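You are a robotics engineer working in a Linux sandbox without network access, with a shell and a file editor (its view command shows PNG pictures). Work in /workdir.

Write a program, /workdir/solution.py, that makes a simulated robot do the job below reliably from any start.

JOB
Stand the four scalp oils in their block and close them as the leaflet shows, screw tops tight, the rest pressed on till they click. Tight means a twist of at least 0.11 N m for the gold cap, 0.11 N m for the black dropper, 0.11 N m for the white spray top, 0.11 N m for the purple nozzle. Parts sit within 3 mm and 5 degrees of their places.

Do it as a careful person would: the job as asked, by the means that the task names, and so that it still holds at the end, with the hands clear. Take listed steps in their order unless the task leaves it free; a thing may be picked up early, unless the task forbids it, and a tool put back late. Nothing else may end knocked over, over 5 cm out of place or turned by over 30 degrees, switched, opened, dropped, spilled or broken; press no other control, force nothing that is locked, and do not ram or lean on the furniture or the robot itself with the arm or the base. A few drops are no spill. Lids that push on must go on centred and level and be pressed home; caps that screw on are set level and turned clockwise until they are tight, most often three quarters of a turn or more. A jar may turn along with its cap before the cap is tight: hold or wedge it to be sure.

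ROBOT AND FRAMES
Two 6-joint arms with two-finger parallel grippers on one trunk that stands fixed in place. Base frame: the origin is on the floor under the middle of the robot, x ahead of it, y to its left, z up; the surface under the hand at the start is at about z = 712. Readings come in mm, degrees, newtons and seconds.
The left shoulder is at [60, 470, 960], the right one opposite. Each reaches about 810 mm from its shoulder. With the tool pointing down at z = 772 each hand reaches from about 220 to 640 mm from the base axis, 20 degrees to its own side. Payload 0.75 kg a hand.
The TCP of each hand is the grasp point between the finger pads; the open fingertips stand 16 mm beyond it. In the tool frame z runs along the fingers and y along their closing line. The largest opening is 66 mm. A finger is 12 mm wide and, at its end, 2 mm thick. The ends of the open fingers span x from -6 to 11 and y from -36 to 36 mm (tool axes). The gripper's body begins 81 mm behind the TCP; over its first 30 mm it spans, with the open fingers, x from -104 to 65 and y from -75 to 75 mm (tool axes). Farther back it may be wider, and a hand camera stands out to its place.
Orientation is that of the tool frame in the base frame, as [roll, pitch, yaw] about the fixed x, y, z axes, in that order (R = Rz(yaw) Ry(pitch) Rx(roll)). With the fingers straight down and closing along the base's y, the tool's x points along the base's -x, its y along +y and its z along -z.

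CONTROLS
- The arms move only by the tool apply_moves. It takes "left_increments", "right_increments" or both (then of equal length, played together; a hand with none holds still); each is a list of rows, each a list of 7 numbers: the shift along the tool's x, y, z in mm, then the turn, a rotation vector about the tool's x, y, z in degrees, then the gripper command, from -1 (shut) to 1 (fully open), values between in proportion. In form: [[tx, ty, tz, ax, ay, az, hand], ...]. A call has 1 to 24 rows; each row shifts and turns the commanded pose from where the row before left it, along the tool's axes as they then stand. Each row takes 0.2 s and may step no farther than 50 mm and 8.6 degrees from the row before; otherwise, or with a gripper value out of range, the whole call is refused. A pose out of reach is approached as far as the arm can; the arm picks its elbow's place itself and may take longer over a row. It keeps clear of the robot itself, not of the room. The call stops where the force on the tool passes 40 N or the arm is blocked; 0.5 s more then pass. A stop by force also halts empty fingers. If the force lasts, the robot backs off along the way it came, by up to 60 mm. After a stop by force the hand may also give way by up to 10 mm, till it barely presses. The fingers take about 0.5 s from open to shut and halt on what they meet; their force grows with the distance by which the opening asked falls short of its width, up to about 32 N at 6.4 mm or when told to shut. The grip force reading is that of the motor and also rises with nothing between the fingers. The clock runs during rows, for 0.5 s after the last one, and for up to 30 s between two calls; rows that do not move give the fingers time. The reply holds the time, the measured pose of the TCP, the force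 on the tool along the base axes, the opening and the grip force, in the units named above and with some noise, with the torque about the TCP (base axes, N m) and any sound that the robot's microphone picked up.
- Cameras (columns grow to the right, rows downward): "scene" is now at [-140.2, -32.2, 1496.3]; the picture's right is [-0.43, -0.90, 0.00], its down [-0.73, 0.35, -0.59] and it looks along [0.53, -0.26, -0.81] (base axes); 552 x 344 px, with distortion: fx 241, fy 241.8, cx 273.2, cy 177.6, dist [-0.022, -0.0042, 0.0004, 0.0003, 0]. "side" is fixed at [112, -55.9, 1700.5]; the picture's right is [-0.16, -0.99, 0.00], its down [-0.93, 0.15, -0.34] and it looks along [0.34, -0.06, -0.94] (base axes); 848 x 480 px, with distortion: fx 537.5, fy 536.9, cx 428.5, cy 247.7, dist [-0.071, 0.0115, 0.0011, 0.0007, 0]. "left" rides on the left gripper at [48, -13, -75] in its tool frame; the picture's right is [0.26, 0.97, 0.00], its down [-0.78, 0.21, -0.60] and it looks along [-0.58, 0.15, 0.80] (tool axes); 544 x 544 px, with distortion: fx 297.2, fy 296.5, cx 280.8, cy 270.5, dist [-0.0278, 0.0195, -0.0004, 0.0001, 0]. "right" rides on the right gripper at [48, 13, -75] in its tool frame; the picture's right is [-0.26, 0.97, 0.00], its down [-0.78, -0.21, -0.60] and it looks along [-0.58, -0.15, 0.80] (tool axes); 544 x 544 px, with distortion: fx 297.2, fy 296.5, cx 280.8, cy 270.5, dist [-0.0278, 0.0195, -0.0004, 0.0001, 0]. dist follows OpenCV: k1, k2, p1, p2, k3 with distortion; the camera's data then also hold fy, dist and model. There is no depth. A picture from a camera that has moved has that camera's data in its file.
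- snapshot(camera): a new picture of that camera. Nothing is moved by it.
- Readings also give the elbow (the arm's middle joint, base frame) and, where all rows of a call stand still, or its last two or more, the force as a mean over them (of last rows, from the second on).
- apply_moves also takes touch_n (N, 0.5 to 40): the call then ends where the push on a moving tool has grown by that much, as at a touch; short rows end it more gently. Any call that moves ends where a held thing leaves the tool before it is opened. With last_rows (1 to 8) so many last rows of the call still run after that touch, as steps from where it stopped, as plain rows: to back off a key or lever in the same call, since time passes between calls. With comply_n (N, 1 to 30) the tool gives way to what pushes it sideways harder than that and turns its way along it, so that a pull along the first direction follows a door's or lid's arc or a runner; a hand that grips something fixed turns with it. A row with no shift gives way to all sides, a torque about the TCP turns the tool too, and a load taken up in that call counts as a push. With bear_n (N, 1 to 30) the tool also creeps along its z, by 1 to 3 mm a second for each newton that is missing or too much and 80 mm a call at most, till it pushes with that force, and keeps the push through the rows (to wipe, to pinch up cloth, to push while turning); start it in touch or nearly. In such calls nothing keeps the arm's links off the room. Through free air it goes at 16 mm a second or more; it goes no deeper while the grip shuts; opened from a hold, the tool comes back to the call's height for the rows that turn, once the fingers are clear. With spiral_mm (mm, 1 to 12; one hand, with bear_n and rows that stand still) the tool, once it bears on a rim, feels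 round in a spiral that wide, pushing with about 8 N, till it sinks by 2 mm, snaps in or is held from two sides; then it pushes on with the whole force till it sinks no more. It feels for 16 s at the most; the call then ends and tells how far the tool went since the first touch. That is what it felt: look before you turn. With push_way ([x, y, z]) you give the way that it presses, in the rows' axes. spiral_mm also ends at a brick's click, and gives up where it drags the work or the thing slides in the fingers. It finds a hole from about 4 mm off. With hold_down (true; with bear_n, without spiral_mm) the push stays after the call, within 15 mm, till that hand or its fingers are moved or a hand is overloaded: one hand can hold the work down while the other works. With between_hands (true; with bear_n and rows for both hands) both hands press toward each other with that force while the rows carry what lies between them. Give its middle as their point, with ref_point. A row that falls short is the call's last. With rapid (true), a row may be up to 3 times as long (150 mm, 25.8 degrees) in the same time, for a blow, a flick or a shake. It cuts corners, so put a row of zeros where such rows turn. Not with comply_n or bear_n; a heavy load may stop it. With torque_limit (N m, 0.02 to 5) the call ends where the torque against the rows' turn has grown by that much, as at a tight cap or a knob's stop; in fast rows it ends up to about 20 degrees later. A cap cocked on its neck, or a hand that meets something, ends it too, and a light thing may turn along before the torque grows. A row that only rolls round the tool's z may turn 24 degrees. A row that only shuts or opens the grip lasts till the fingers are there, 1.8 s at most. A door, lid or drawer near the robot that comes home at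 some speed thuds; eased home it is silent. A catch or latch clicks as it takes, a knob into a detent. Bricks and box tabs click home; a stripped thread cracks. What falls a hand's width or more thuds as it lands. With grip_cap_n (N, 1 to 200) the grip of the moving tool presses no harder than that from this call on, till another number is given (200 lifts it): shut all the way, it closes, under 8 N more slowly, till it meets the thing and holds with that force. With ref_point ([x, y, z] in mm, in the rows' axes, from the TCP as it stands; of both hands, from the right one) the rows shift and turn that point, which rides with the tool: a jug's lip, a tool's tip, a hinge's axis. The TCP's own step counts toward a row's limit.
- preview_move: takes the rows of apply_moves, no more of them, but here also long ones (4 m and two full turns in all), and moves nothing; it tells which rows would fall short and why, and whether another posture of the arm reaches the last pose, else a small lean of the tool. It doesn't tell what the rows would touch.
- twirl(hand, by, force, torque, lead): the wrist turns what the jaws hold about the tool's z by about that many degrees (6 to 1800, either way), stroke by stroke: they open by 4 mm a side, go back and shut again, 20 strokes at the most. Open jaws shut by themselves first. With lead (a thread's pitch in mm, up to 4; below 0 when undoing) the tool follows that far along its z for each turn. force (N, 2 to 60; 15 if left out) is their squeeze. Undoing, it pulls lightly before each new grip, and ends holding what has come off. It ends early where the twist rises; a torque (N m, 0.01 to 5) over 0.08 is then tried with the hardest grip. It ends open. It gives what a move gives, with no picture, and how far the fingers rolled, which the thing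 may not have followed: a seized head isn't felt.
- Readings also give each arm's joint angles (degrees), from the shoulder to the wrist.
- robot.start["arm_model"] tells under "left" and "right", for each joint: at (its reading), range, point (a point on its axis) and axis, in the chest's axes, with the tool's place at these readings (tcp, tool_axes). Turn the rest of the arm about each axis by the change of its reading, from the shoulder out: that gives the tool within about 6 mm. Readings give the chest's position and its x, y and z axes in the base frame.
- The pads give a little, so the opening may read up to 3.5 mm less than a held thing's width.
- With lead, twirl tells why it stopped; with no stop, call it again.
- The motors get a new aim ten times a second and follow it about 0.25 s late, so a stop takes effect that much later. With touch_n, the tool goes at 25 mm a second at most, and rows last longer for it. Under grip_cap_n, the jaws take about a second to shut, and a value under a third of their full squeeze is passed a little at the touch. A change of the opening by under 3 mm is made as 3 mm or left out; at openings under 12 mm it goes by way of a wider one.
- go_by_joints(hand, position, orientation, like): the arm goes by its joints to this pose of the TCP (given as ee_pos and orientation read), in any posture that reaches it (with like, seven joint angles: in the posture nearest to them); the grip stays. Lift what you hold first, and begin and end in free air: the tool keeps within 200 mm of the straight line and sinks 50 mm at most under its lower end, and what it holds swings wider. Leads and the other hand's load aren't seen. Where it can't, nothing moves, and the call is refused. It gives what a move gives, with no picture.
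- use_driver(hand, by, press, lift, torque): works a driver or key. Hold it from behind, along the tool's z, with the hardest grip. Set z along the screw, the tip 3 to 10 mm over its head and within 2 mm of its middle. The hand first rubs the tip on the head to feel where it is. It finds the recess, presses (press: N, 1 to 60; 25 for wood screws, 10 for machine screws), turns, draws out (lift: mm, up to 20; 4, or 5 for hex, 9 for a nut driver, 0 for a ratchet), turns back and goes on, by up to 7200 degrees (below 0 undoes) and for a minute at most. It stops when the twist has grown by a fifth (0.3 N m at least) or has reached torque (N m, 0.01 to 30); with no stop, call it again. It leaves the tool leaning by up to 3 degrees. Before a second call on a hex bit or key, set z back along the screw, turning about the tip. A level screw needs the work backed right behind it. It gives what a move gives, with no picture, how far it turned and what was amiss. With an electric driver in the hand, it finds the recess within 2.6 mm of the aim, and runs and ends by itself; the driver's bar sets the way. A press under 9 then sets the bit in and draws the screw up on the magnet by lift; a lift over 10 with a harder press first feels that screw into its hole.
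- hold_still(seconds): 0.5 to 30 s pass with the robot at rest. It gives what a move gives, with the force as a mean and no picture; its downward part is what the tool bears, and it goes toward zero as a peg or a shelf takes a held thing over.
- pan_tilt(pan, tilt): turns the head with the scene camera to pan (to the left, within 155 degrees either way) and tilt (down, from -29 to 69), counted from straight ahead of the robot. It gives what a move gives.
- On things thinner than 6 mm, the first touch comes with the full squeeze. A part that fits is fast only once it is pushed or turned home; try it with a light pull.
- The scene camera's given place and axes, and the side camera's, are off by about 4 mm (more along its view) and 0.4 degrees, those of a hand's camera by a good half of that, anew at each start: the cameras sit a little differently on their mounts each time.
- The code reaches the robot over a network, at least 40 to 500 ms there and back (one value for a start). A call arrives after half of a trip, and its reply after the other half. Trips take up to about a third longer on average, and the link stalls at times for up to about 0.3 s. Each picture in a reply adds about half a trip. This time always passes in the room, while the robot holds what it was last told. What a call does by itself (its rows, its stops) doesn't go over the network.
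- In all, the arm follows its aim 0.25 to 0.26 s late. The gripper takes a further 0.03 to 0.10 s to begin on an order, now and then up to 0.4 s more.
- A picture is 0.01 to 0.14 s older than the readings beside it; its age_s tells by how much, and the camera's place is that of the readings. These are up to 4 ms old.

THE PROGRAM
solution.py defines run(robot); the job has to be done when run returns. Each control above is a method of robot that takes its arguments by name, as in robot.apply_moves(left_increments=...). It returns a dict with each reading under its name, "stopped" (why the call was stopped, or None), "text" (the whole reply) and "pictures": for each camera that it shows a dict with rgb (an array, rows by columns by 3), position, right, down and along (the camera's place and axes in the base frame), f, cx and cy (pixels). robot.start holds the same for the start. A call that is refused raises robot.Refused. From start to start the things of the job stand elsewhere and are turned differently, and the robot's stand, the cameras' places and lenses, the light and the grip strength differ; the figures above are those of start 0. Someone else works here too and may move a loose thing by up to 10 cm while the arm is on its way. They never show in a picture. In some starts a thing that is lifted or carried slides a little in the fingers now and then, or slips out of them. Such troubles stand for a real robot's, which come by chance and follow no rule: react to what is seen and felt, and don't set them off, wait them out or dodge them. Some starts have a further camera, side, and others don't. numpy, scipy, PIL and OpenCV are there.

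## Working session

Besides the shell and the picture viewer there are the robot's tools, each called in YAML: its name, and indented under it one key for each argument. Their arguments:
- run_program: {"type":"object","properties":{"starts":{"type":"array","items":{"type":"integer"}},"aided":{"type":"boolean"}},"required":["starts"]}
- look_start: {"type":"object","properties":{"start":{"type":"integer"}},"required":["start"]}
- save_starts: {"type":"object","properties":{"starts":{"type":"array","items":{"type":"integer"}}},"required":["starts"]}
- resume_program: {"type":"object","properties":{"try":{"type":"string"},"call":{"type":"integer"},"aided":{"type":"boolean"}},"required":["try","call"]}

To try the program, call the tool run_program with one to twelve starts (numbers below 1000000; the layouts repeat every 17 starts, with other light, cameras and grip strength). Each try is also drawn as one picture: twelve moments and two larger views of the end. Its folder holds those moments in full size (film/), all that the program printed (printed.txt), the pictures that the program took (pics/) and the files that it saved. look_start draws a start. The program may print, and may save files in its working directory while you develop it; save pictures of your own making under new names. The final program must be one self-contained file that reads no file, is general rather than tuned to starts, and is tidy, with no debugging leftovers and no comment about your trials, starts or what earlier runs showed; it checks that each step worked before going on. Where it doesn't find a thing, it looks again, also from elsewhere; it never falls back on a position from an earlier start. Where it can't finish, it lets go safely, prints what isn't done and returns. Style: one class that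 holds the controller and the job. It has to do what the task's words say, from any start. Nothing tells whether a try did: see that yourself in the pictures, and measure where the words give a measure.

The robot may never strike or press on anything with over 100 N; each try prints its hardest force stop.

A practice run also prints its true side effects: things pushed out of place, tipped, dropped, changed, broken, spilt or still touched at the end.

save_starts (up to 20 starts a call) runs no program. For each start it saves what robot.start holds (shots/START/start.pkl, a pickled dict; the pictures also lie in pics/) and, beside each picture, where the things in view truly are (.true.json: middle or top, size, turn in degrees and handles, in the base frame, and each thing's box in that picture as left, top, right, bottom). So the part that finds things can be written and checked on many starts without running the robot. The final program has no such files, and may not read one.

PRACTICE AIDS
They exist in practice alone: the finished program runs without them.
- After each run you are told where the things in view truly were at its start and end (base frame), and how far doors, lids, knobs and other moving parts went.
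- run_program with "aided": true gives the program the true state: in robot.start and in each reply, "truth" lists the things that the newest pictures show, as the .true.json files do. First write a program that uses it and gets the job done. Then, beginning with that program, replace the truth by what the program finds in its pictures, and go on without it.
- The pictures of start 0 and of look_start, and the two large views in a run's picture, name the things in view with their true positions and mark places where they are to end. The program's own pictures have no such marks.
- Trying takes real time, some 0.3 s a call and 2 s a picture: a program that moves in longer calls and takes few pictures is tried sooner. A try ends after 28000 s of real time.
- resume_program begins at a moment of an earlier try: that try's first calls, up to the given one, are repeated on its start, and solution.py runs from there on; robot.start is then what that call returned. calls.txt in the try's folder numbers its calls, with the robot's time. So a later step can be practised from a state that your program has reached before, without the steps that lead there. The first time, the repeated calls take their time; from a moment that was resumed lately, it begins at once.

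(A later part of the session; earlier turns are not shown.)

```bash
cd /workdir && cat src/n_plan.py
```

```text
    # ------------------------------------------------------------ planning

    def obstacles(self, *but):
        """Everything known on and around the table, without the given parts."""
        things = [box(shift(500, 0, TABLE - 50), (2000, 3000, 100))] + list(self.fixtures.values())
        if self.block is not None:
            things.append(box(self.block @ shift(0, 0, -BLOCK_SIZE[2] / 2), BLOCK_SIZE))
        for part in (self.stand, *self.parts.values()):
            if part.pose is not None and part.state != 'held' and not any(part is other for other in but):
                things += solids(part, part.pose)
                if part is self.stand:
                    things.append(box(part.pose @ shift(0, 0, 40), (160, 40, 70)))
        return things

    def posture_cost(self, hand, poses, gap, obstacles, rise):
        """The cost of each tool pose, which must also be reachable that much higher."""
        cost = ramp(np.arccos(np.clip(-poses[:, 2, 2], -1, 1)), 55 * DEG) + ramp(poses[:, 2, 2] - 0.05, 0.07)
        cost[(poses[:, 2, 2] > 0.3) | (poses[:, 2, 3] + (poses[:, 2, :3] @ gripper_points(gap).T).min(1) < TABLE)] = np.inf
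        for height, weight in ((0, 1.0), (rise, 0.4)):
            live = np.isfinite(cost)
            cost[live] += weight * strain(self.solve_joints(hand, shift(0, 0, height) @ poses[live]))
        live = np.isfinite(cost)
        cost[live] += crowding(poses[live], gap, obstacles)
        for pose in self.mishaps:
            cost += 4 * np.exp(-ramp(norm((poses - pose)[:, :3, 3]), 60) - ramp(norm((poses - pose)[:, :3, 2]), 0.3))
        return cost

    def grasp_costs(self, part, grasps, places, rise, obstacles, wanted=True):
        """For each place, hand and wanted kind of grasp: the cost of its best copy, and which copy that is."""
        costs = np.full((len(places), len(HANDS), len(grasps), 24), np.inf)
        wanted = np.broadcast_to(wanted, costs.shape[1:3])
        for way, (h, hand) in itertools.product(part.holds, enumerate(HANDS)):
            kinds = [k for k, grasp in enumerate(grasps) if grasp.hold is way and wanted[h, k]]
            if kinds:
                poses = np.array(places)[:, None, None] @ np.array([grasps[k].poses for k in kinds])
                slant = np.abs(poses[..., 2, 1])
                level = slant < (0.1 if way.square else 0.55)
                cost = np.where(level, ramp(slant, 0.22), np.inf)
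                cost[level] += self.posture_cost(hand, poses[level], way.width + 12, obstacles, rise)
                costs[:, h][:, kinds, :cost.shape[2]] = cost
        return costs.min(-1), costs.argmin(-1)

    def free_spots(self, obstacles, count=10):
        """Open places on the table around the block, spread out."""
        spots = self.bare + 20 * UP
        room = clearance(spots[:, None] + vector(*grid((-30, 30), (-30, 30)), 0), obstacles[1:])
        spots, chosen = spots[room >= min(45, np.percentile(room, 85))], []
        while len(chosen) < min(count, len(spots)):
            apart = norm(spots[:, None] - chosen).min(1) if chosen else -norm(spots - [330, 0, TABLE])
            chosen.append(spots[apart.argmax()])
        return np.array(chosen)

    def plan(self, part, goal, rise, later=None):
        """The first transfer on the cheapest way to the goal, by way of the table if need be.

        With later, the obstacles of a later time, it is the transfer to make now so that the rest can wait."""
        grasps, now = grasps_of(part), self.obstacles(part)
        places, states = [part.pose, goal], [part.state, 'set']
        costs, copies = map(np.concatenate, zip(self.grasp_costs(part, grasps, [part.pose], self.rise_of(part), now),
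                                                self.grasp_costs(part, grasps, [goal], rise, later or now)))
        extra = np.array([grasp.cost for grasp in grasps]) + 4.0
        if later or (costs[0] + costs[1] + extra).min() > 9:
            obstacles = now + (later or [])[1:]
            for x, y, _ in self.free_spots(obstacles):
                yaws = np.arange(0, part.period, 30) * DEG if 'standing' in part.rests else []
                places += [standing_pose(part, x, y, yaw) for yaw in yaws]
                states += ['standing'] * len(yaws)
                yaws = np.arange(0, 360, 24) * DEG if part.pose[2, 2] < 0.5 else []
                places += [lying_pose(part, x, y, yaw) for yaw in yaws]
                states += ['lying'] * len(yaws)
            if len(places) > 2:
                wanted = (costs < costs.min((1, 2), keepdims=True) + 3).any(0)
                more = self.grasp_costs(part, grasps, places[2:], 50, obstacles, wanted)
                costs, copies = np.concatenate([costs, more[0]]), np.concatenate([copies, more[1]])
        steps = np.array([(cost + costs + extra).min((1, 2)) for cost in costs])
        if later:
            steps[0, 1] = np.inf
        left = np.where(np.arange(len(places)) == 1, 0, np.inf)
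        for _ in range(2):
            left = np.minimum(left, (steps + left).min(1))
        to = 1 + (steps[0] + left)[1:].argmin()
        if not np.isfinite(steps[0, to] + left[to]):
            raise Failed(f'no way was found to move the {part.name}')
        h, k = np.unravel_index((costs[0] + costs[to] + extra).argmin(), costs[0].shape)
        grasp = grasps[k].poses[copies[0, h, k]]
        return Record(hand=HANDS[h], hold=grasps[k].hold, lean=grasps[k].lean, grasp=grasp, state=states[to],
                      place=places[to] @ grasps[k].poses[copies[to, h, k]] @ inverse(grasp), cost=steps[0, to] + left[to])

    def reach_cost(self, part, obstacles):
        """What the easiest grasp of the part costs among these obstacles."""
        grasps = grasps_of(part)
        return (self.grasp_costs(part, grasps, [part.pose], 45, obstacles)[0] + [g.cost for g in grasps]).min()

    def rise_of(self, part):
        """How far the part must be lifted to come free."""
        return 15 - part.low if part.state in ('racked', 'set') and part.low < -20 else 45

    # ------------------------------------------------------------ going places

    def carried_points(self, hand):
        arm = self.arms[hand]
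        points = gripper_points(arm.gap if arm.load is None else arm.load.hold.width)
        return points if arm.load is None else np.r_[points, apply(arm.load.pose, arm.load.part.points)]

    def keep_upright(self, hand, goals):
        """Turns the tool about the wrist so that the bottle in it stays upright."""
        arm = self.arms[hand]
        poses = tool_at(hand, goals, arm.error) @ shift(0, 0, -HAND_LENGTH)
        axes = poses[:, :3, :3] @ arm.load.pose[:3, 2]
        righting = Rotation.from_rotvec(unit(np.cross(axes, UP)) * angle_between(axes, UP)[:, None])
        poses[:, :3, :3] = righting.as_matrix() @ poses[:, :3, :3]
        return self.solve_joints(hand, poses @ shift(0, 0, HAND_LENGTH))

    def raised(self, hand, q, height):
        """The posture with the tool that much higher, drawn in toward the shoulder if that is out of reach."""
        pose = shift(0, 0, height) @ tool_at(hand, q, self.arms[hand].error)
        inward = -np.array([np.cos(q[0]), np.sin(q[0]), 0])
        options = self.solve_joints(hand, shift(inward * np.arange(0, 60, 10)[:, None]) @ pose)
        good = (joint_room(options) > 0) & (np.abs(options - q).max(1) < 70 * DEG)
        return options[good.argmax()] if good.any() else q - [0, min(height / 400, 0.5), 0, 0, 0, 0]

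    def route(self, hand, end):
        """Joint goals to the end posture that pass over everything on the table."""
        arm, points, obstacles = self.arms[hand], self.carried_points(hand), self.obstacles()
        upright = arm.load is not None and arm.load.part.period == 90 and arm.load.upright
        lowest = [apply(tool_at(hand, q, arm.error), points)[:, 2].min() for q in (arm.goal, end)]
        needed = min(25, clearance(apply(tool_at(hand, np.array([arm.goal, end]), arm.error), points), obstacles).min() - 4)
        best = None
        for level, pull in itertools.product((135, 165, 210, 270), (0, 25)):
            ups = [self.raised(hand, q, TABLE + level - low) if low < TABLE + level else q
                   for q, low in zip((arm.goal, end), lowest)]
            middle = (ups[0] + ups[1]) / 2 + np.array([0, -pull, pull, 0, 0, 0]) * DEG
            stations = [arm.goal, ups[0], *([middle] if pull else []), ups[1], end]
            legs = [self.joint_path(hand, a, b) for a, b in zip(stations, stations[1:]) if np.abs(a - b).max() > 1e-6]
            goals = np.concatenate(legs or [[end]])
            if upright:
                goals[:-1] = self.keep_upright(hand, goals)[:-1]
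            fine = np.r_[goals, (goals[1:] + goals[:-1]) / 2]
            room = clearance(apply(tool_at(hand, fine, arm.error), points), obstacles).min()
            smooth = np.abs(np.diff(np.r_[[arm.goal], goals], axis=0)).max() < 45 * DEG
            score = room if smooth and joint_room(goals).min() > -3 * DEG else -np.inf
            if best is None or score > best[0]:
                best = (score, goals)
            if score >= needed:
                break
        if best[0] < min(needed, 6):
            raise Failed('no free way for the arm')
        return best[1]

    def travel(self, hand, end, gap=None, rest=1):
        """Takes the arm to a posture, after the other one has made room."""
        if self.active not in (None, hand):
            self.park(self.active)
        self.active = hand
        self.move(hand, self.route(hand, end), gap=gap, rest=rest)
        if norm(self.shortfall(hand)[:3]) > 10:
            self.take_aim(hand)
            self.move(hand, [end], rest=rest)
        self.trim(hand, 0.7)

    def park(self, hand):
        self.active = None
        self.travel(hand, self.solve_joints(hand, tool_pose(SHOULDER[hand] + [240, 20 * SIDE[hand], 60], 0)), rest=0)
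        self.active = None

    def slide(self, hand, pose, pace=15.0, **options):
        """Moves the tool straight to the pose."""
        self.move(hand, self.line_path(hand, pose, pace), **options)

    def settle(self, hand, pose, point=(0, 0, 12), tolerance=0.9, tries=5):
        """Repeats the aim until the given point of the tool is where the pose puts it."""
        arm, point = self.arms[hand], np.r_[point, 1]
        goal = self.solve_joints(hand, pose)
        for _ in range(tries):
            off = ((self.tool(hand) - pose) @ point)[:3]
            if norm(off * [1, 1, 0.7]) < tolerance:
                break
            self.trim(hand, 0.35)
            arm.goal, arm.way = goal, np.clip((goal - self.joints(hand)) / (0.06 * DEG), -1, 1)
            self.move(hand, [goal], rest=0)

    # ------------------------------------------------------------ finding things

    def look(self, hand):
        """A picture with its colours sorted."""
        picture = self.snapshot(hand)
        picture.shares = colour_shares(picture, self.arms[hand].table)
        return picture

    def looks(self, target, distance, directions, *but):
        """Pictures of the target, as nearly as may be from each direction in turn, by the hand that gets there best."""
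        for toward in directions:
            options = []
            for hand in HANDS:
                poses = view_poses(hand, target, distance * np.array([0.85, 1, 1.25]), range(-45, 76, 15),
                                   range(-180, 180, 30), range(-90, 91, 30))
                q, eyes = self.solve_joints(hand, poses), (poses @ CAMERA_MOUNT[hand])[:, :3, 3]
                cost = (strain(q) + ramp(angle_between(eyes - target, np.array(toward, float)), 10 * DEG)
                        + ramp(norm(eyes - target) - distance, distance / 5) + 0.3 * norm(q - self.arms[hand].goal)
                        + 12 * hidden(eyes, target, self.obstacles(*but)[1:]) + 1.5 * (hand != self.active))
                live = np.isfinite(cost)
                room = clearance(apply(poses[live], gripper_points(OPEN)), self.obstacles())
                cost[live] += np.where(room > 35, 0, np.inf)
                options.append((cost.min(), hand, q[cost.argmin()]))
            cost, hand, q = min(options, key=lambda option: option[0])
            if np.isfinite(cost):
                self.travel(hand, q, gap=OPEN, rest=2)
                yield self.look(hand)

    def survey(self):
        """Looks over the whole workplace, maps what stands on it and gives the pictures."""
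        far, near = ((70, (-0.55, 0, 0.83), 400), (-130, (0.1, 0, 1), 320))
        aside, self.surveys = (0, 70, -70)[self.surveys % 3], self.surveys + 1
        stations = [(y + aside, *way) for y in (230, 20, -190, -400) for way in (far, near)]
        stations.append((-540, -40 + aside, (-0.2, 0.45, 0.87), 400))
        if 'clutter' not in self.fixtures:
            self.fixtures['low'] = box(shift(600, 0, TABLE), (900, 2000, 250))
            self.fixtures['far'] = box(self.block @ shift(650, 0, 0), (1000, 2000, 520))
        pictures, points = [], []
        for y, x, toward, distance in stations:
            for first in self.looks(apply(self.block, np.array([[x, y, -BLOCK_SIZE[2]]]))[0], distance, [toward]):
                stereo, across = [first], unit(first.camera[:3, 0] * [1, 1, 0])
                for way in (across, np.cross(UP, across)):
                    self.slide(first.hand, shift(way * -28 * np.sign(way[0])) @ first.tool, rest=2)
                    stereo.append(self.snapshot(first.hand))
                pictures.append(first)
                points.append(surface_points(stereo))
        self.fixtures.pop('low', None)
        self.fixtures.pop('far', None)
        self.clutter = np.concatenate(points)
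        self.tidy_clutter(self.obstacles())
        spots = apply(self.block, vector(*grid(np.arange(-190, 61, 20), np.arange(-340, 301, 20)), -BLOCK_SIZE[2]))
        likes = [picture.shares['table'] / np.float32(255) for picture in pictures]
        bare = colour_support(pictures, likes, spots[:, None] + vector(*grid((-30, 0, 30), (-30, 0, 30)), 0)).mean(1)
        self.bare = spots[bare > min(0.45, np.median(bare))]
        return pictures

    def tidy_clutter(self, known):
        """Drops the mapped points that belong to known things."""
        self.clutter = self.clutter[clearance(self.clutter[:, None], [o for o in known if o.field is None]) > 15]
        self.fixtures['clutter'] = cloud(self.clutter)

    def sightings(self, part, pictures, *guesses):
        """Where the pictures may show the part, the likeliest first: on the table, in the stand or in its place."""
        obstacles, (x, y) = self.obstacles(part), self.block[:2, 3]
        spots = vector(*np.meshgrid(np.arange(170, x + 340, 4), np.arange(y - 560, y + 440, 4)), 0)
        fits = search(pictures, part, spots, obstacles)
        places = [(guess.state, guess.pose) for guess in guesses]
        if part.racks and self.stand.pose is not None:
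            places += [('racked', pose) for pose in self.stand.pose @ STAND_HOLES]
        if part.seat is not None and (part.seat.on is None or self.parts[part.seat.on].done):
            places.append(('set', self.seat_of(part)))
        for state, pose in places:
            fits.append(fit_part(best_views(pictures, middle_of(part, pose), obstacles, 4), part, pose, SPREAD[state], obstacles))
            fits[-1].state = state
        for fit in fits:
            fit.score = fit.support * min(fit.sight / 1.2, 1)
        return sorted(fits, key=lambda fit: -fit.score * nearness(part, middle_of(part, fit.pose)))

    def close_looks(self, part, guess):
        """The two best close pictures of a guessed place; sheen or shade may hide the part from some sides."""
        axis = unit(guess.pose[:3, 2] * [1, 1, 0]) if guess.state == 'lying' else np.array([0, 0.7, 0])
        ways, pictures = np.array([axis, -axis, np.cross(UP, axis), np.cross(axis, UP), 0 * axis]) + [-0.15, 0, 1], []
        for picture in self.looks(middle_of(part, guess.pose), 160 + part.stride * 6, ways, part):
            fit = fit_part([picture], part, guess.pose, SPREAD[guess.state], self.obstacles(part))
            picture.worth = fit.support * min(fit.sight / 0.6, 1) / part.proof
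            pictures = sorted([*pictures, picture], key=lambda other: -other.worth)
            if len(pictures) > 1 and pictures[1].worth > 1.15 or len(pictures) > 2 and pictures[0].worth < 0.7:
                break
        return pictures[:2]

    def locate(self, part, pictures):
        """Finds the part in the pictures and makes sure of it with close looks."""
        if part.last is not None:
            pictures = [*pictures, *self.looks(part.last, 280, ((-0.4, 0, 1), (0.2, 0.4, 1), (0.2, -0.4, 1)))]
        guesses = [fit for fit in self.sightings(part, pictures) if fit.score > 0.15]
        for _ in range(4):
            if not guesses:
                break
            guess, middle = guesses[0], middle_of(part, guesses[0].pose)
            guesses = [other for other in guesses if norm(middle_of(part, other.pose) - middle) > 25]
            close = self.close_looks(part, guess)
            if not close:
                continue
            fit = self.sightings(part, close, guess)[0]
            if fit.score < part.proof:
                continue
            self.tidy_clutter(solids(part, guess.pose))
            if norm(middle_of(part, fit.pose) - middle) > 25:
                guesses.insert(0, fit)
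                continue
            part.pose, part.state = fit.pose, fit.state
            if part.plain and fit.state != 'set':
                self.tell_ends(part, close)
            self.tidy_clutter(solids(part, part.pose))
            return True
        return False

    def tell_ends(self, part, pictures):
        """Finds out which end of a plain cap is open, with more looks at its ends if need be."""
        obstacles, axis = self.obstacles(part), part.pose[:3, 2]
        ways = [axis * side + UP * rise for rise in (0.6, 1) for side in (1, -1)]
        if part.state == 'standing':
            ways = [(-0.3, 0, 1), (0.3, 0, 1), (0, 0.3, 1)]
        evidence = sum(upright_evidence(picture, part, part.pose, obstacles) for picture in pictures)
        more = self.looks(middle_of(part), 150, ways, part)
        while abs(evidence) < 0.95 and (picture := next(more, None)):
            pose = fit_part([picture], part, part.pose, SPREAD[part.state], obstacles).pose
            evidence += upright_evidence(picture, part, pose, obstacles)
        if evidence < 0:
            turned = part.pose @ shift(0, 0, part.high) @ turn('x', np.pi)
            part.pose = fit_part(pictures, part, turned, SPREAD[part.state], obstacles).pose

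    def find_missing(self):
        """Finds everything whose place is unknown, looking over the workplace up to three times."""
        for _ in range(3):
            missing = [part for part in (self.stand, *self.parts.values()) if part.pose is None and part.state != 'held']
            if missing:
                pictures = self.survey()
                missing = [part for part in missing if not self.locate(part, pictures)]
            if not missing:
                return
        raise GivenUp('not found: ' + ', '.join(part.name for part in missing))

    def forget(self, part):
        """Marks the part's place as unknown; with a racked part, that of the stand and all in it."""
        rack = [self.stand] + [other for other in self.parts.values() if other.state == 'racked']
        for lost in rack if any(part is other for other in rack) else [part]:
            self.clutter = np.r_[self.clutter, np.repeat(apply(lost.pose, lost.skin), 8, 0)]
            lost.last, lost.pose, lost.state = middle_of(lost), None, None

    def check_place(self, part, picture):
        """Fails if the picture should show the part and doesn't."""
        obstacles = self.obstacles(part)
        fit = fit_part([picture], part, part.pose, SPREAD[part.state], obstacles, reaches=(6, 3))
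        colour = colour_support([picture], [likeness(picture, part)], apply(part.pose, part.skin), obstacles).mean()
        if fit.sight > 0.5 and fit.support < 0.15 and colour < 0.3:
            self.forget(part)
            raise Failed(f'the {part.name} is not where it was')

    def check_around(self, picture):
        """Checks the places of the loose things near the hand."""
        for part in (self.stand, *self.parts.values()):
            if part.state in ('standing', 'lying') and norm(middle_of(part) - picture.tool[:3, 3]) < 220:
                self.check_place(part, picture)
```

```bash
cd /workdir && cat src/d_parts.py
```

```text
# ---------------------------------------------------------------- the parts

PAD_X, PAD_HALF, TIP = 3.5, 4.9, 16.0
PADS = shift(PAD_X, 0, 10)
TIGHT = 0.11  # N m


def piece(*rings, corner=None, longer=0.0, along=0.0, dark=False):
    """A convex solid from rings of (height, half width): round, or square with that corner radius.

    A square one may be longer along x, by that much at each end, and shifted along x.
    A dark one stands out against the top of its part."""
    angles = np.arange(48) * 7.5 * DEG + 1e-3
    circle = vector(np.cos(angles), np.sin(angles), 0)
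    points = np.concatenate([(circle * half if corner is None else np.sign(circle) * (half - corner) + circle * corner)
                             + np.sign(circle) * [longer, 0, 0] + [along, 0, z] for z, half in rings])
    return Record(points=points, middle=(points.min(0) + points.max(0)) / 2, size=np.ptp(points, axis=0),
                  radius=np.ptp(points[:, 1]) / 2 if corner is None else corner, dark=dark)


def hold(width, above, pasts, square=False, headings=(0,), cost=0.0, ends=False, spins=False):
    """A way to grip a part, by its sides or its ends: the fingertips stay `above` its base and reach `past` its axis."""
    return Record(width=width, above=above, pasts=pasts, square=square, headings=headings, cost=cost, ends=ends, spins=spins)


def by_ends(length, past):
    return hold(length, length / 2, (past,), cost=2.0, ends=True)


def seat(on, rest, home, gates, forces=(), aside=0.0):
    """Where a part belongs: its height over what takes it when set on and when home.

    Gates are the heights above its rest at which it may catch on an edge; forces are those to try for a click."""
    return Record(on=on, rest=rest, home=home, gates=gates, forces=forces, aside=aside, rise=gates[0] + 18,
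                  screws=on is not None and not forces)


def make_part(name, colours, pieces, holds=(), lying=None, place=None, **traits):
    """A part with its origin on its axis; lying gives the origin's height and the axis' tilt on the table.

    Contrast is the share of its outline that usually shows; proof is how well it must fit to count as found."""
    points = np.concatenate([p.points for p in pieces])
    shown, stride = [p for p in pieces if p.size[1] > 6.5], max(np.ptp(points, axis=0).max() / 12, 3)
    skin = np.concatenate([p.middle + (p.points[3::6] - p.middle) * np.maximum(1 - stride / p.size, 0) for p in shown
                           if not p.dark])
    usual = dict(rests=('standing', 'lying'), period=1, squeeze=8.0, racks=False, plain=False, clear=False,
                 contrast=0.85, proof=0.65, marks=None, weight=0.0, tries=10)
    return Record(name=name, colours=colours, pieces=pieces, shown=shown, holds=holds, lying=lying, seat=place,
                  points=points[::6], skin=skin, core=shown[0].middle[None], low=points[:, 2].min(),
                  high=points[:, 2].max(), stride=stride, pose=None, state=None, last=None, done=False,
                  **{**usual, **traits})


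def label_edges(half, across, low, high):
    """The rims of the labels on a bottle's four faces; their outward side is the label's."""
    lines = []
    for face in np.array([(1, 0, 0), (0, 1, 0), (-1, 0, 0), (0, -1, 0)]):
        middle, side = face * half, np.cross(UP, face)
        for s, z in ((-1, high), (1, low)):
            lines += [(middle + side * (1 - across) + UP * z, middle + side * (across - 1) + UP * z, UP * s, False, 12),
                      (middle + side * s * across + UP * (low + 1), middle + side * s * across + UP * (high - 1), -side * s,
                       False, 12)]
    edges = edge_model(lines)
    edges.faces = np.trunc(edges.points * [1, 1, 0] / (half - 0.1))
    return edges


def make_bottle(colour, width, height, neck, label):
    shoulder, half, edge = height - 14, width / 2, 3.4
    rounding = [(edge * (1 - np.cos(a)), half - 0.4 - edge * (1 - np.sin(a))) for a in np.array([0, 30, 60, 90]) * DEG]
    body = piece(*rounding, *[(shoulder - 0.2 - z, r) for z, r in rounding], corner=edge)
    top = piece((shoulder, neck / 2 - 0.15), (height - 0.5, neck / 2 - 0.15), (height, neck / 2 - 0.65))
    holds = [hold(width, shoulder - 24, (9,), square=True),
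             hold(neck, shoulder + 2.5, (6,), square=True, headings=range(0, 90, 15), cost=2.5, spins=True)]
    return make_part(colour + ' bottle', {colour: 1}, [top, body], holds, (half, 90),
                     seat(None, -26, -26, (26,), aside=POCKETS[colour][0]), period=90, contrast=0.65, proof=0.45,
                     marks=label_edges(half + 0.12, half - 3.9, *label), weight=1.35e-5 * width ** 2 * shoulder)


def make_parts():
    """The parts in the leaflet's order."""
    return {
        'brown': make_bottle('brown', 27, 80, 18, (32.4, 55.3)),
        'blue': make_bottle('blue', 34, 80, 18, (32.4, 55.3)),
        'green': make_bottle('green', 38, 96, 20, (34.4, 69.4)),
        'pink': make_bottle('pink', 42, 100, 22, (34.8, 72.7)),
        'plug': make_part('roller ball plug', {'white': 1, 'cover': 1},
                          [piece((0, 8.15), (8.6, 8.15), (10, 6.2)), piece((-8, 4.3), (-6, 6), (0, 6)),
                           piece((10.4, 4.5), (12.2, 3.8), (13.6, 2.3), (14.1, 0.8), dark=True)],
                          [hold(16, 2, (5,))], (8, 90),
                          seat('brown', 81.4, 80, (6.6,), (20, 27, 32, 37, 42)), racks=True, contrast=0.7, tries=5),
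        'gold': make_part('gold cap', {'gold': 1, 'brown': 0.5}, [piece((0, 12.8), (30.2, 12.8), (31.8, 11.4))],
                          [hold(25, 9, (9, 5)), hold(25, 20, (5,), cost=2.0), by_ends(32, 3)], (12.4, 90),
                          seat('plug', -9, -13, (18, 9)), plain=True),
        'dropper': make_part('black dropper', {'black': 1},
                             [piece((0, 13.05), (14.4, 13.05), (16.1, 11.8)), piece((-54, 2), (0, 3)),
                              piece((16, 6.3), (36, 6.9), (43, 3))],
                             [hold(26, 2.5, (7, 4.5)), hold(13.4, 22, (6,), cost=2.5)], (13, 88.5),
                             seat('blue', 71, 67, (63, 9)), rests=('lying',), racks=True, contrast=0.6),
        'spray': make_part('white spray top', {'white': 1, 'cover': 1},
                           [piece((0, 14.15), (14.5, 14.15), (16.1, 12.7)), piece((-68, 1.5), (0, 1.5)),
                            piece((16, 9), (21, 9)), piece((21, 6.8), (34.7, 6.8), (36, 5.6))],
                           [hold(27.5, 2.5, (7, 4.5)), hold(13.6, 22, (6,), cost=2.5)], (14, 88.5),
                           seat('green', 87.5, 83.5, (76.5, 8.5)), rests=('lying',), racks=True, contrast=0.7),
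        'cover': make_part('clear spray cover', {'cover': 1}, [piece((0, 11.8), (23.5, 11.8), (25, 11))],
                           [hold(24, 6, (8, 5)), hold(24, 14, (5,), cost=2.0), by_ends(25, 3)], (12, 90),
                           seat('spray', 17.3, 16, (18.7,), (10, 14, 18, 23)), squeeze=4.0, contrast=0.7,
                           plain=True, clear=True),
        'nozzle': make_part('purple nozzle', {'nozzle': 1},
                            [piece((0, 15), (14.5, 15), (15.7, 14.2)), piece((15.7, 9.3), (32.3, 6.6)),
                             piece((32.3, 3.4), (45, 3.4), (48, 1.4))],
                            [hold(30, 2.5, (7, 4.5))], (19.4, 110), seat('pink', 91, 87, (9,))),
        'tip': make_part('red tip cap', {'tip': 1}, [piece((0, 6.65), (19.2, 6.65), (20.8, 5.2))],
                         [hold(13.6, 6, (4.5, 3)), by_ends(21, 1)], (6.8, 90),
                         seat('nozzle', 33.3, 32, (14.7,), (8, 12, 16, 21, 27)), plain=True),
    }


STAND_HOLES = shift([-55, 0, 55], 0, 80)


def make_stand():
    posts = [piece((6, 22), (74, 22), corner=0.3, longer=-18, along=x) for x in (-81, 81)]
    plates = [piece((74, 22), (80, 22), corner=0.3, longer=63), piece((0, 40), (6, 40), corner=0.3, longer=45)]
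    return make_part('dropper stand', {'wood': 1, 'brown': 0.5}, plates + posts, rests=('standing',), period=180,
                     contrast=0.7)


def solids(part, pose):
    return [box(pose @ shift(p.middle), p.size, p.radius) for p in part.pieces]


def standing_pose(part, x, y, yaw):
    return shift(x, y, TABLE - part.low) @ turn('z', yaw)


def lying_pose(part, x, y, yaw):
    """The part on its side with its middle over (x, y) and its top toward yaw."""
    height, tilt = part.lying
    return (shift(x, y, TABLE + height) @ turn('z', yaw) @ shift(-(part.low + part.high) / 2, 0, 0)
            @ turn('y', tilt * DEG))


def middle_of(part, pose=None):
    return ((part.pose if pose is None else pose) @ [0, 0, (max(part.low, -8) + part.high) / 2, 1])[..., :3]


def grasps_of(part):
    """The kinds of grasp; each holds the tool's poses in the part's frame that the part's symmetry makes alike."""
    grasps = []
    for way in part.holds:
        copies = np.arange(0, 360, 90 if way.square else 15)
        leans = np.array([-90, 90] if way.ends else range(-135, 136, 5)) * DEG
        for lean, past, heading in itertools.product(leans, way.pasts, way.headings):
            height = way.above + (0 if way.ends else past * max(np.cos(lean), 0) + PAD_HALF * abs(np.sin(lean)))
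            poses = (tool_pose([0, 0, height], (heading + copies) * DEG, lean, way.ends * np.pi / 2)
                     @ shift(-PAD_X, 0, past - TIP))
            eye = poses[0] @ CAMERA_MOUNT['left'][:, 3]
            head_on = ramp(35 * DEG - angle_between(eye[:3], UP), 9 * DEG if -20 < part.low < 0 else 25 * DEG)
            grasps.append(Record(poses=poses, hold=way, lean=lean, cost=way.cost + (max(way.pasts) - past) / 3 + head_on,
                                 past=past))
    return grasps


def ramp(value, scale):
    return (np.maximum(value, 0) / scale) ** 2


def strain(q):
    """What a posture costs: near its limits, stretched out or with a straight wrist the arm is less exact."""
    room = joint_room(q)
    cost = ramp(10 * DEG - room, 7 * DEG) + ramp(60 * DEG - q[..., 2], 16 * DEG) + ramp(35 * DEG - q[..., 4], 16 * DEG)
    return np.where(room > 0, cost, np.inf)


def crowding(poses, gap, obstacles):
    """What it costs to have the gripper this near to things; only the fingertips may come very near."""
    points = gripper_points(gap)
    tips = clearance(apply(poses, points[points[:, 2] > -10]), obstacles, 3.0)
    body = clearance(apply(poses, points[points[:, 2] <= -10]), obstacles, 16.0)
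    return np.where((tips > 0.8) & (body > 4), ramp(3 - tips, 2.5) + ramp(16 - body, 8), np.inf)


def in_fingers(pose, grasp):
    """A part's pose in the tool frame once the closing pads have centred it and squared it up."""
    wanted = inverse(grasp)
    slip = step_of(pose @ grasp) * [1, 0, 1, 0, 1, 0]
    return pose_of(slip) @ wanted
```

```bash
cd /workdir && cat src/o_act.py
```

```text
    # ------------------------------------------------------------ picking and placing

    def grip(self, hand, gap):
        self.play(hand, [], gap=gap, rest=2)

    def hover(self, grasp):
        """The tool's pose before and after a grasp."""
        return shift(0, 0, 35) @ grasp @ shift(0, 0, -25)

    def refit(self, part, pictures):
        """Measures a resting part afresh; fails if it isn't there in the last picture."""
        known = (part, part.pose, SPREAD[part.state], self.obstacles(part))
        last = fit_part(pictures[-1:], *known, reaches=(7, 3, 2), doubt=0.5)
        if last.support < 0.8:
            last = max(last, fit_part(pictures[-1:], *known, reaches=(14, 7, 3, 2)), key=lambda fit: fit.support)
        if last.sight > 0.4:
            moved = norm(middle_of(part, last.pose) - middle_of(part))
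            if last.support < 0.45 or moved > (10 if len(pictures) == 1 else 5):
                self.forget(part)
                raise self.mishap(pictures[-1].hand, f'the {part.name} is not where it was')
            part.pose = fit_part(pictures, *known, reaches=(5, 3, 2), doubt=0.5, start=last.pose).pose

    def pick(self, part, move):
        hand, way = move.hand, move.hold
        arm, rise = self.arms[hand], self.rise_of(part)
        self.travel(hand, self.solve_joints(hand, self.hover(part.pose @ move.grasp)), gap=OPEN)
        pictures = [self.look(hand)]
        self.refit(part, pictures)
        self.check_around(pictures[0])
        for height, pace in ((20, 15), (0, 7)):
            self.slide(hand, shift(0, 0, height) @ part.pose @ move.grasp, pace, gap=way.width + 12)
            self.trim(hand, 0.4)
            pictures.append(self.look(hand))
            self.refit(part, pictures)
        tool = part.pose @ move.grasp
        self.settle(hand, tool)
        self.grip(hand, way.width - part.squeeze)
        gap = self.reply[hand + '_finger_gap']
        if not way.width - min(4.5, part.squeeze - 1.5) < gap < way.width + 2:
            self.forget(part)
            raise Failed(f'the {part.name} was not gripped')
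        pose = in_fingers(inverse(self.tool(hand)) @ part.pose, move.grasp)
        arm.load = Record(part=part, hold=way, pose=pose, taken=pose, upright=part.pose[2, 2] > 0.5, views=[],
                          origin=(part.pose, part.state), spread='held', least_gap=gap - min(2.5, 0.6 * (gap - arm.gap)))
        part.state = 'held'
        self.slide(hand, shift(0, 0, rise) @ tool, pace=10)

    def look_at_load(self, hand):
        """Measures how the part sits in the fingers; gives the picture, with the part masked out."""
        load, picture = self.arms[hand].load, self.look(hand)
        view = Record(**{**vars(picture), 'camera': inverse(picture.tool) @ picture.camera})
        stay = fit_held([view], load, load.taken, load.spread, load.pose)
        if stay.support < 0.7:
            down = unit(-picture.tool[2, :3] * [1, 0, 1])
            slides = [shift(down * way) @ PADS @ turn('y', angle * DEG) @ inverse(PADS) @ load.pose
                      for way in (0, 4, 8, 13, -4) for angle in (0, -12, 12, -26, 26)]
            slid = max((fit_held([view], load, pose, 'slid', pose) for pose in slides), key=lambda fit: fit.support)
            if slid.support > max(stay.support + 0.2, 0.55):
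                load.pose = slid.pose
                self.loosen(load)
        load.views = load.views[-3:] + [view]
        load.pose = fit_held(load.views, load, load.taken, load.spread, load.pose).pose
        mask = np.ones(picture.clear.shape, np.uint8)
        for solid in load.part.pieces:
            fill_hull(mask, project(picture, apply(picture.tool @ load.pose, solid.points)), 0)
        picture.clear = picture.clear * cv2.erode(mask, np.ones((11, 11)))
        return picture

    @staticmethod
    def loosen(load):
        """Notes that the part may have moved in the fingers."""
        load.taken, load.spread, load.views = load.pose, 'slid', []

    def easiest(self, hand, places, rise, extra=0.0):
        """Of the places for the held part, the one that suits the arm best, and its cost."""
        load = self.arms[hand].load
        tools = np.array(places) @ inverse(load.pose)
        costs = self.posture_cost(hand, tools, load.hold.width + 12, self.obstacles(), rise)
        costs += extra + 0.5 * norm(self.solve_joints(hand, tools) - self.arms[hand].goal)
        return costs.argmin(), costs.min()

    def check_reach(self, hand, place):
        """Fails if the arm cannot put the held part on the place as it now sits in the fingers."""
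        load = self.arms[hand].load
        tool = place @ inverse(load.pose)
        room = clearance(apply(tool, gripper_points(load.hold.width)), self.obstacles())
        if room < 0 or joint_room(self.solve_joints(hand, tool)) < -DEG:
            raise Failed(f'the {load.part.name} has slid in the fingers')

    def bring(self, hand, place, rise):
        """Carries the held part to that far above the place."""
        self.travel(hand, self.solve_joints(hand, shift(0, 0, rise) @ place @ inverse(self.arms[hand].load.pose)))

    def poise(self, hand, place, height, tolerance):
        """Holds the part's foot still at that height over the place."""
        load = self.arms[hand].load
        tool = shift(0, 0, height) @ place @ inverse(load.pose)
        self.slide(hand, tool, pace=10, rest=0)
        foot = load.part.low if height > -load.part.low else 0
        self.settle(hand, tool, (load.pose @ [0, 0, foot, 1])[:3], tolerance)

    def height_over(self, hand, place):
        return (self.tool(hand) @ self.arms[hand].load.pose - place)[2, 3]

    def sink(self, hand, place, heights):
        """Lowers the held part to each height over the place in turn; False where something holds it up."""
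        for k, height in enumerate(heights):
            self.slide(hand, shift(0, 0, height) @ place @ inverse(self.arms[hand].load.pose), pace=4, rest=0)
            if self.height_over(hand, place) > height + (2.2 if k else 1.4):
                return False
        return True

    def release(self, hand, state):
        arm = self.arms[hand]
        load, arm.load = arm.load, None
        load.part.pose, load.part.state = self.tool(hand) @ load.pose, state
        self.let_go(hand, load.hold.width + 12)

    def let_go(self, hand, gap):
        """Eases the push, opens the fingers and lifts them away."""
        arm = self.arms[hand]
        arm.goal, arm.way = self.joints(hand), np.zeros(6)
        self.move(hand, [arm.goal], rest=0)
        self.grip(hand, gap)
        self.withdraw(hand)

    def withdraw(self, hand):
        """Lifts the open fingers off a part."""
        tool = self.tool(hand)
        self.slide(hand, shift(0, 0, 20) @ tool, pace=10, rest=0)
        self.slide(hand, self.hover(tool), pace=10)

    def put_down(self, hand, place, state):
        """Sets the held part down on the table or back in the stand."""
        part = self.arms[hand].load.part
        self.bring(hand, place, 30 - part.low * (state == 'racked'))
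        self.look_at_load(hand)
        self.check_reach(hand, place)
        if state == 'racked':
            self.poise(hand, place, 4 - part.low, 0.7)
        self.poise(hand, place, 5, 1.5)
        for height in (1.5, -1, -3.5):
            self.sink(hand, place, [height])
        self.release(hand, state)
        part.pose = place if state == 'racked' else shift((part.pose - place)[:3, 3] * [1, 1, 0]) @ place

    def free_hand(self, hand):
        """Puts what the hand holds on a free spot, or back where it came from."""
        load = self.arms[hand].load
        part, options = load.part, [load.origin] if load.origin[1] != 'set' else []
        self.look_at_load(hand)
        for (x, y, _), state in itertools.product(self.free_spots(self.obstacles()), part.rests):
            if state == 'standing' or not (part.period == 90 and load.upright):
                options += [(pose @ turn('z', spin), state) for pose in resting_poses(part, state, x, y)[::2]
                            for spin in np.arange(0, 360, 90 if part.period == 90 else 30 if state == 'lying' else 360) * DEG]
        lying = np.array([state == 'lying' for _, state in options])
        best, cost = self.easiest(hand, [pose for pose, _ in options], 50, 4.0 * lying * part.plain)
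        if not np.isfinite(cost):
            raise Failed(f'no place was found for the {part.name}')
        self.put_down(hand, *options[best])

    # ------------------------------------------------------------ setting parts on

    def seat_of(self, part):
        """Where the part rests once it is set on."""
        base = self.block if part.seat.on is None else self.parts[part.seat.on].pose
        return base @ shift(0, part.seat.aside, part.seat.rest)

    def measure_seat(self, part, pictures):
        """The part's seat as the pictures show it, measured on each thing under it in turn."""
        if part.seat.on is None:
            below = fit_pocket(pictures, self.block, part.seat.aside, self.obstacles(part)[1:])
            return below @ shift(0, part.seat.aside, part.seat.rest)
        base = self.parts[part.seat.on]
        guess = self.measure_seat(base, pictures) @ shift(0, 0, base.seat.home - base.seat.rest)
        fit = fit_part(pictures, base, guess, SPREAD['set'], self.obstacles(base), reaches=(6, 3, 2), slack=0)
        return (fit.pose if fit.support > 0.3 else guess) @ shift(0, 0, part.seat.rest)

    def side_views(self, hand, picture, place):
        """Two tool poses beside the present one from which the camera sees the place past the held part."""
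        part, moves = self.arms[hand].load.part, np.r_[CIRCLE * 30, CIRCLE * 16]
        rim = place[:3, 3] + UP * (part.seat.gates[0] + part.low) + np.r_[CIRCLE * 12, CIRCLE * 22 - 14 * UP]
        poses = shift(moves) @ picture.tool
        seen = sample(picture.clear, project(picture, rim, shift(moves) @ picture.camera)).mean(1) + 0.1
        free = clearance(apply(poses, self.carried_points(hand)), self.obstacles()) > 6
        worth = seen * free * (joint_room(self.solve_joints(hand, poses)) > 2 * DEG)
        first = (worth * norm(moves) ** 0.3).argmax()
        second = (worth * norm(moves - moves[first]) ** 0.5).argmax()
        return [poses[k] for k in (first, second) if worth[k] > 0]

    def aim_at_seat(self, hand, pictures, place):
        """Looks again at the held part and its seat; gives the place measured afresh, turned as before."""
        part = self.arms[hand].load.part
        pictures.append(self.look_at_load(hand))
        del pictures[3:-2]
        measured = self.measure_seat(part, pictures)
        yaw = wrap(step_of(measured @ inverse(place))[5], 90 * DEG) if part.period == 90 else 0.0
        place = shift(measured[:3, 3]) @ turn('z', yaw) @ shift(-place[:3, 3]) @ place
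        self.check_reach(hand, place)
        return place

    def feel_in(self, hand, place, height):
        """Circles the held part with a light push on an edge; gives the place under it if it drops to the height."""
        load = self.arms[hand].load
        ring = np.r_[CIRCLE, CIRCLE] * np.interp(np.arange(24), (0, 11, 17, 23), (1, 2.2, 2.2, 0))[:, None]
        self.move(hand, self.solve_joints(hand, shift(ring + height * UP) @ place @ inverse(load.pose)), rest=0)
        x, y, z = (self.tool(hand) @ load.pose - place)[:3, 3]
        return shift(x, y, 0) @ place if z < height + 1.5 else None

    def pass_gate(self, hand, pictures, place, gate):
        """Lowers the held part past an edge, after the last one to its rest; where it catches, it tries round about."""
        load = self.arms[hand].load
        heights, last = gate - np.array([2.2, 4.5]), gate == load.part.seat.gates[-1]
        if last:
            heights = np.r_[heights, np.arange(gate - 8, 2, -6)]
        for k in range(load.part.tries):
            self.poise(hand, place, gate + 4.5, 2)
            place = self.aim_at_seat(hand, pictures, place)
            spot = shift((k > 1) * min(0.4 + k / 5, 2) * vector(np.cos(2.4 * k), np.sin(2.4 * k), 0)) @ place
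            self.poise(hand, spot, gate + 2.5, 0.6 if last else 1.5)
            if self.sink(hand, spot, heights):
                return spot
            if last and self.height_over(hand, spot) > gate - 2.5:
                spot = self.feel_in(hand, spot, gate - 3.8)
                if spot is not None and self.sink(hand, spot, heights[1:]):
                    return spot
            self.loosen(load)
        raise self.mishap(hand, f'the {load.part.name} would not go on')

    def insert(self, hand):
        """Sets the held part on its seat, presses it home if it is one that clicks, and lets go.

        A screw cap is never drawn back once it is over the neck: its thread may lift the bottle."""
        part = self.arms[hand].load.part
        gates, places = part.seat.gates, self.seat_of(part) @ turn('z', np.arange(0, 360, max(part.period, 5)) * DEG)
        best, cost = self.easiest(hand, places, part.seat.rise)
        if not cost < 25:
            raise Failed(f'the {part.name} is held badly for its place')
        self.bring(hand, places[best], part.seat.rise)
        pictures, self.clicked = [self.look_at_load(hand)], False
        for pose in self.side_views(hand, pictures[0], places[best]):
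            self.slide(hand, pose)
            pictures.append(self.look_at_load(hand))
        place = self.aim_at_seat(hand, pictures, places[best])
        self.poise(hand, place, part.seat.rise - 4, 3)
        for gate in gates:
            place = self.pass_gate(hand, pictures, place, gate)
        self.sink(hand, place, (0.5, -2))
        self.look_at_load(hand)
        if not part.seat.screws and self.height_over(hand, place) > min(gates[-1] / 2, 4.5):
            raise Failed(f'the {part.name} did not go all the way down')
        self.press(hand, part.seat.forces)
        self.release(hand, 'set')
        part.pose = self.seat_of(part)
```

```bash
cd /workdir && cat src/p_close.py
```

```text
    # ------------------------------------------------------------ screwing and pressing

    def plan_strokes(self, part, leans=range(-60, 61, 10)):
        """The hand, the grasp and the angles about the cap's axis for the longest easy stroke."""
        way, obstacles, best = part.holds[0], self.obstacles(part), None
        angles = np.arange(0, -720, -7.5) * DEG
        for hand, grasp in itertools.product(HANDS, grasps_of(part)):
            if grasp.hold is not way or grasp.past < max(way.pasts) or round(grasp.lean / DEG) not in leans:
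                continue
            poses = part.pose @ turn('z', angles) @ grasp.poses[0]
            q = self.solve_joints(hand, poses)
            costs = self.posture_cost(hand, poses, way.width + 10, obstacles, 30)
            costs[1:][np.abs(np.diff(q, axis=0)).max(1) > 25 * DEG] = np.inf
            for count in (5, 7, 9, 13, 17, 23):
                windows = np.lib.stride_tricks.sliding_window_view(costs, count).max(1)
                score = windows.min() + 25 / (count - 1) + 3 * abs(grasp.lean)
                if best is None or score < best.score:
                    first = windows.argmin()
                    best = Record(score=score, hand=hand, hold=way, lean=grasp.lean, grasp=grasp.poses[0],
                                  angles=angles[first:first + count])
        if not np.isfinite(best.score):
            raise Failed(f'no way was found to turn the {part.name}')
        return best

    def seated_height(self, part, pictures):
        """The part's pose on its seat and how far above home it is; fails if it isn't there."""
        rest = self.measure_seat(part, pictures)
        fits = [fit_part(pictures, part, rest @ shift(0, 0, z), (0.7, 0.7, 4, DEG, DEG, 3 * DEG), self.obstacles(part),
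                         reaches=(7, 4, 2)) for z in (0, part.seat.home - part.seat.rest, 7)]
        fit = max(fits, key=lambda fit: fit.support)
        if fit.sight > 0.3 and fit.support < 0.35:
            self.forget(part)
            raise Failed(f'the {part.name} is not on its place')
        return fit.pose, (inverse(rest) @ fit.pose)[2, 3] + part.seat.rest - part.seat.home

    def screw(self, part):
        """Turns the cap clockwise, stroke by stroke, until the twist stops two strokes in a row, and draws it up."""
        move = self.plan_strokes(part)
        hand, width = move.hand, move.hold.width
        poses = part.pose @ turn('z', move.angles) @ move.grasp
        self.travel(hand, self.solve_joints(hand, self.hover(poses[0])), gap=OPEN)
        pose, _ = self.seated_height(part, [self.look(hand)])
        poses = shift((pose - part.pose)[:3, 3]) @ poses
        goals = self.solve_joints(hand, poses)
        self.slide(hand, shift(0, 0, 20) @ poses[0], gap=width + 12, rest=0)
        self.slide(hand, poses[0], pace=7, rest=0)
        stops, twist, friction = 0, 0.0, None
        for _ in range(int(640 * DEG / np.ptp(move.angles)) + 7):
            self.settle(hand, poses[0], tolerance=1.3, tries=2)
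            if stops >= 2 and friction is None:
                friction = self.turn_slowly(hand, goals)
                self.turn_back(hand, goals, width)
            self.grip(hand, width - part.squeeze)
            if self.reply[hand + '_finger_gap'] < width - 4.5:
                self.forget(part)
                raise Failed(f'the {part.name} was not gripped')
            if stops >= 2:
                twist, stops = np.sort(self.turn_slowly(hand, goals) - friction)[-3], 1
            else:
                stopped = self.play(hand, goals[1:], push=3, torque_limit=(0.08, TIGHT + 0.01)[stops], rest=0)
                stops = stops + 1 if stopped and 'torque' in stopped else 0
            self.turn_back(hand, goals, width)
            if twist >= TIGHT:
                break
        self.withdraw(hand)
        if twist < TIGHT:
            raise Failed(f'the {part.name} did not get tight')

    def turn_slowly(self, hand, goals):
        """Turns 30 degrees in small steps and gives the twist after each; on a tight cap the pads slide."""
        twists = []
        for goal in np.stack([(goals[:4] + goals[1:5]) / 2, goals[1:5]], 1).reshape(-1, 6):
            self.move(hand, [goal], push=3, rest=0)
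            twists.append(self.reply[hand + '_torque'][2])
        return np.array(twists)

    def turn_back(self, hand, goals, width):
        """Opens the fingers and goes back to the start of the stroke."""
        self.grip(hand, width + 10)
        back = goals[norm(goals - self.joints(hand)).argmin()::-1]
        self.move(hand, np.r_[back[:-1:2], back[-1:]], rest=0)

    def press(self, hand, forces):
        """Pushes down, harder each time, until there is a click or the fingers slide."""
        arm, tool = self.arms[hand], self.tool(hand)
        q = self.solve_joints(hand, tool)
        for force in forces:
            if self.clicked or norm((tool - self.tool(hand))[:3, 3]) > 5:
                break
            arm.goal, arm.way = q, np.clip((self.solve_joints(hand, shift(0, 0, -1) @ tool) - q) / (0.03 * DEG), -1, 1)
            if self.play(hand, [q], push=force, rest=2):
                break

    def push_home(self, part):
        """Presses the part on its seat with the fingertips until it clicks."""
        gap, top = 0.57 * part.holds[0].width, part.pieces[0].points[:, 2].max()
        lean, heading = (angles * DEG for angles in grid(range(-60, 61, 10), range(0, 360, 15)))
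        corner = np.clip(lean / (20 * DEG), -1, 1) * PAD_HALF
        poses = part.pose @ tool_pose(top * UP, heading, lean) @ shift(-PAD_X - corner, 0, -TIP)
        costs = np.array([self.posture_cost(hand, poses, gap, self.obstacles(part), 30) + 3 * abs(lean) for hand in HANDS])
        h, k = np.unravel_index(costs.argmin(), costs.shape)
        hand = HANDS[h]
        if not np.isfinite(costs[h, k]):
            raise Failed(f'no way was found to press the {part.name}')
        self.travel(hand, self.solve_joints(hand, self.hover(poses[k])), gap=OPEN)
        pose, height = self.seated_height(part, [self.look(hand)])
        if height > 4.5:
            raise Failed(f'the {part.name} is not level on its place')
        tool = shift((pose - part.pose)[:3, 3]) @ poses[k]
        self.slide(hand, shift(0, 0, 15) @ tool, gap=gap, rest=3)
        self.slide(hand, shift(0, 0, 5) @ tool, pace=5, rest=0)
        self.settle(hand, shift(0, 0, 5) @ tool, (0, 0, TIP), 0.7)
        self.slide(hand, shift(0, 0, -2) @ tool, pace=4)
        self.press(hand, part.seat.forces)
        self.let_go(hand, part.holds[0].width + 12)
        if not self.clicked:
            raise Failed(f'the {part.name} did not click')

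    # ------------------------------------------------------------ the job

    def inspect(self, part):
        """Looks at the part on its seat from two sides; fails unless it is home."""
        middle = middle_of(part, self.seat_of(part)) + UP * (20 if part.seat.on is None else 0)
        _, height = self.seated_height(part, list(self.looks(middle, 170, ((-0.7, 0.4, 0.7), (-0.7, -0.4, 0.7)), part)))
        if not -4.5 < height < 2.5:
            raise Failed(f'the {part.name} is {height:.1f} mm off its height')

    def transfer(self, part, later=None):
        """Takes the part to its seat, or to a place on the table from which that goes better."""
        move = self.plan(part, self.goal_of(part), part.seat.rise, later)
        self.pick(part, move)
        if move.state == 'set':
            self.insert(move.hand)
        else:
            self.put_down(move.hand, move.place, move.state)

    def goal_of(self, part):
        """Where the part will be set on, once all under it is home."""
        base = self.parts.get(part.seat.on)
        below = self.block if base is None else self.goal_of(base) @ shift(0, 0, base.seat.home - base.seat.rest)
        return below @ shift(0, part.seat.aside, part.seat.rest)

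    def home_of(self, part):
        return self.goal_of(part) @ shift(0, 0, part.seat.home - part.seat.rest)

    def fetch_early(self, part):
        """Moves the part to an open place if the filled block would stand in the way of taking it."""
        parts = list(self.parts.values())
        earlier = parts[:[other is part for other in parts].index(True)]
        later = self.obstacles(part, *earlier) + [thing for other in earlier for thing in solids(other, self.home_of(other))]
        now = self.reach_cost(part, self.obstacles(part))
        if part.state != 'racked' and self.reach_cost(part, later) > max(now + 1, 3):
            self.transfer(part, later)

    def mount(self, part):
        """Does the leaflet's step for the part and checks it."""
        for _ in range(4):
            if part.state != 'set':
                self.transfer(part)
        if part.state != 'set':
            raise Failed(f'the {part.name} did not get to its place')
        if part.seat.screws:
            self.screw(part)
        if part.seat.forces and not self.clicked:
            self.push_home(part)
        self.inspect(part)
        part.pose, part.done = self.home_of(part), True

    def make_safe(self):
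        """Brings the working hand out from among the things, and empties it."""
        hand = self.active
        if hand is None:
            return
        arm = self.arms[hand]
        if arm.load is None:
            self.grip(hand, min(max(arm.gap, self.reply[hand + '_finger_gap'] + 8), OPEN))
        arm.goal = self.joints(hand)
        rise = 50 - (arm.load.part.low if arm.load else 0)
        path = self.line_path(hand, shift(0, 0, rise) @ self.tool(hand), 10)
        if joint_room(path).min() < -2 * DEG:
            path = self.joint_path(hand, arm.goal, self.raised(hand, arm.goal, rise), 12)
        self.play(hand, path)
        if arm.load is not None:
            part = arm.load.part
            self.free_hand(hand)
            if part.plain:
                self.forget(part)

    def prepare(self):
        """Learns the arms that are not known yet and finds whatever is missing."""
        unknown = [hand for hand in HANDS if self.arms[hand].table is None]
        for step, hand in itertools.product((self.park, self.learn_arm), unknown):
            step(hand)
        self.find_missing()

    def persist(self, step, part):
        """Does a step; after a failure it frees the hand, finds what is missing and tries again."""
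        for attempt in range(8):
            try:
                if attempt:
                    self.make_safe()
                self.prepare()
                return step(part)
            except (Failed, self.robot.Refused) as trouble:
                print(f'{self.reply["time_s"]:.0f} s: {trouble}')
        raise GivenUp('a step failed too often')

    def clear_hands(self):
        """Empties the working hand and takes it away."""
        for step in (self.make_safe, lambda: self.active and self.park(self.active)):
            try:
                step()
            except (Failed, self.robot.Refused) as trouble:
                print('While clearing the hands:', trouble)

    def work(self):
        try:
            for step, part in itertools.product((self.fetch_early, self.mount), self.parts.values()):
                self.persist(step, part)
        except GivenUp as trouble:
            print('Stopped:', trouble)
        finally:
            self.clear_hands()
        left = [part.name for part in self.parts.values() if not part.done]
        print('Not done: ' + ', '.join(left) if left else 'All four oils stand closed in their block.')


def run(robot):
    OilSet(robot).work()
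```

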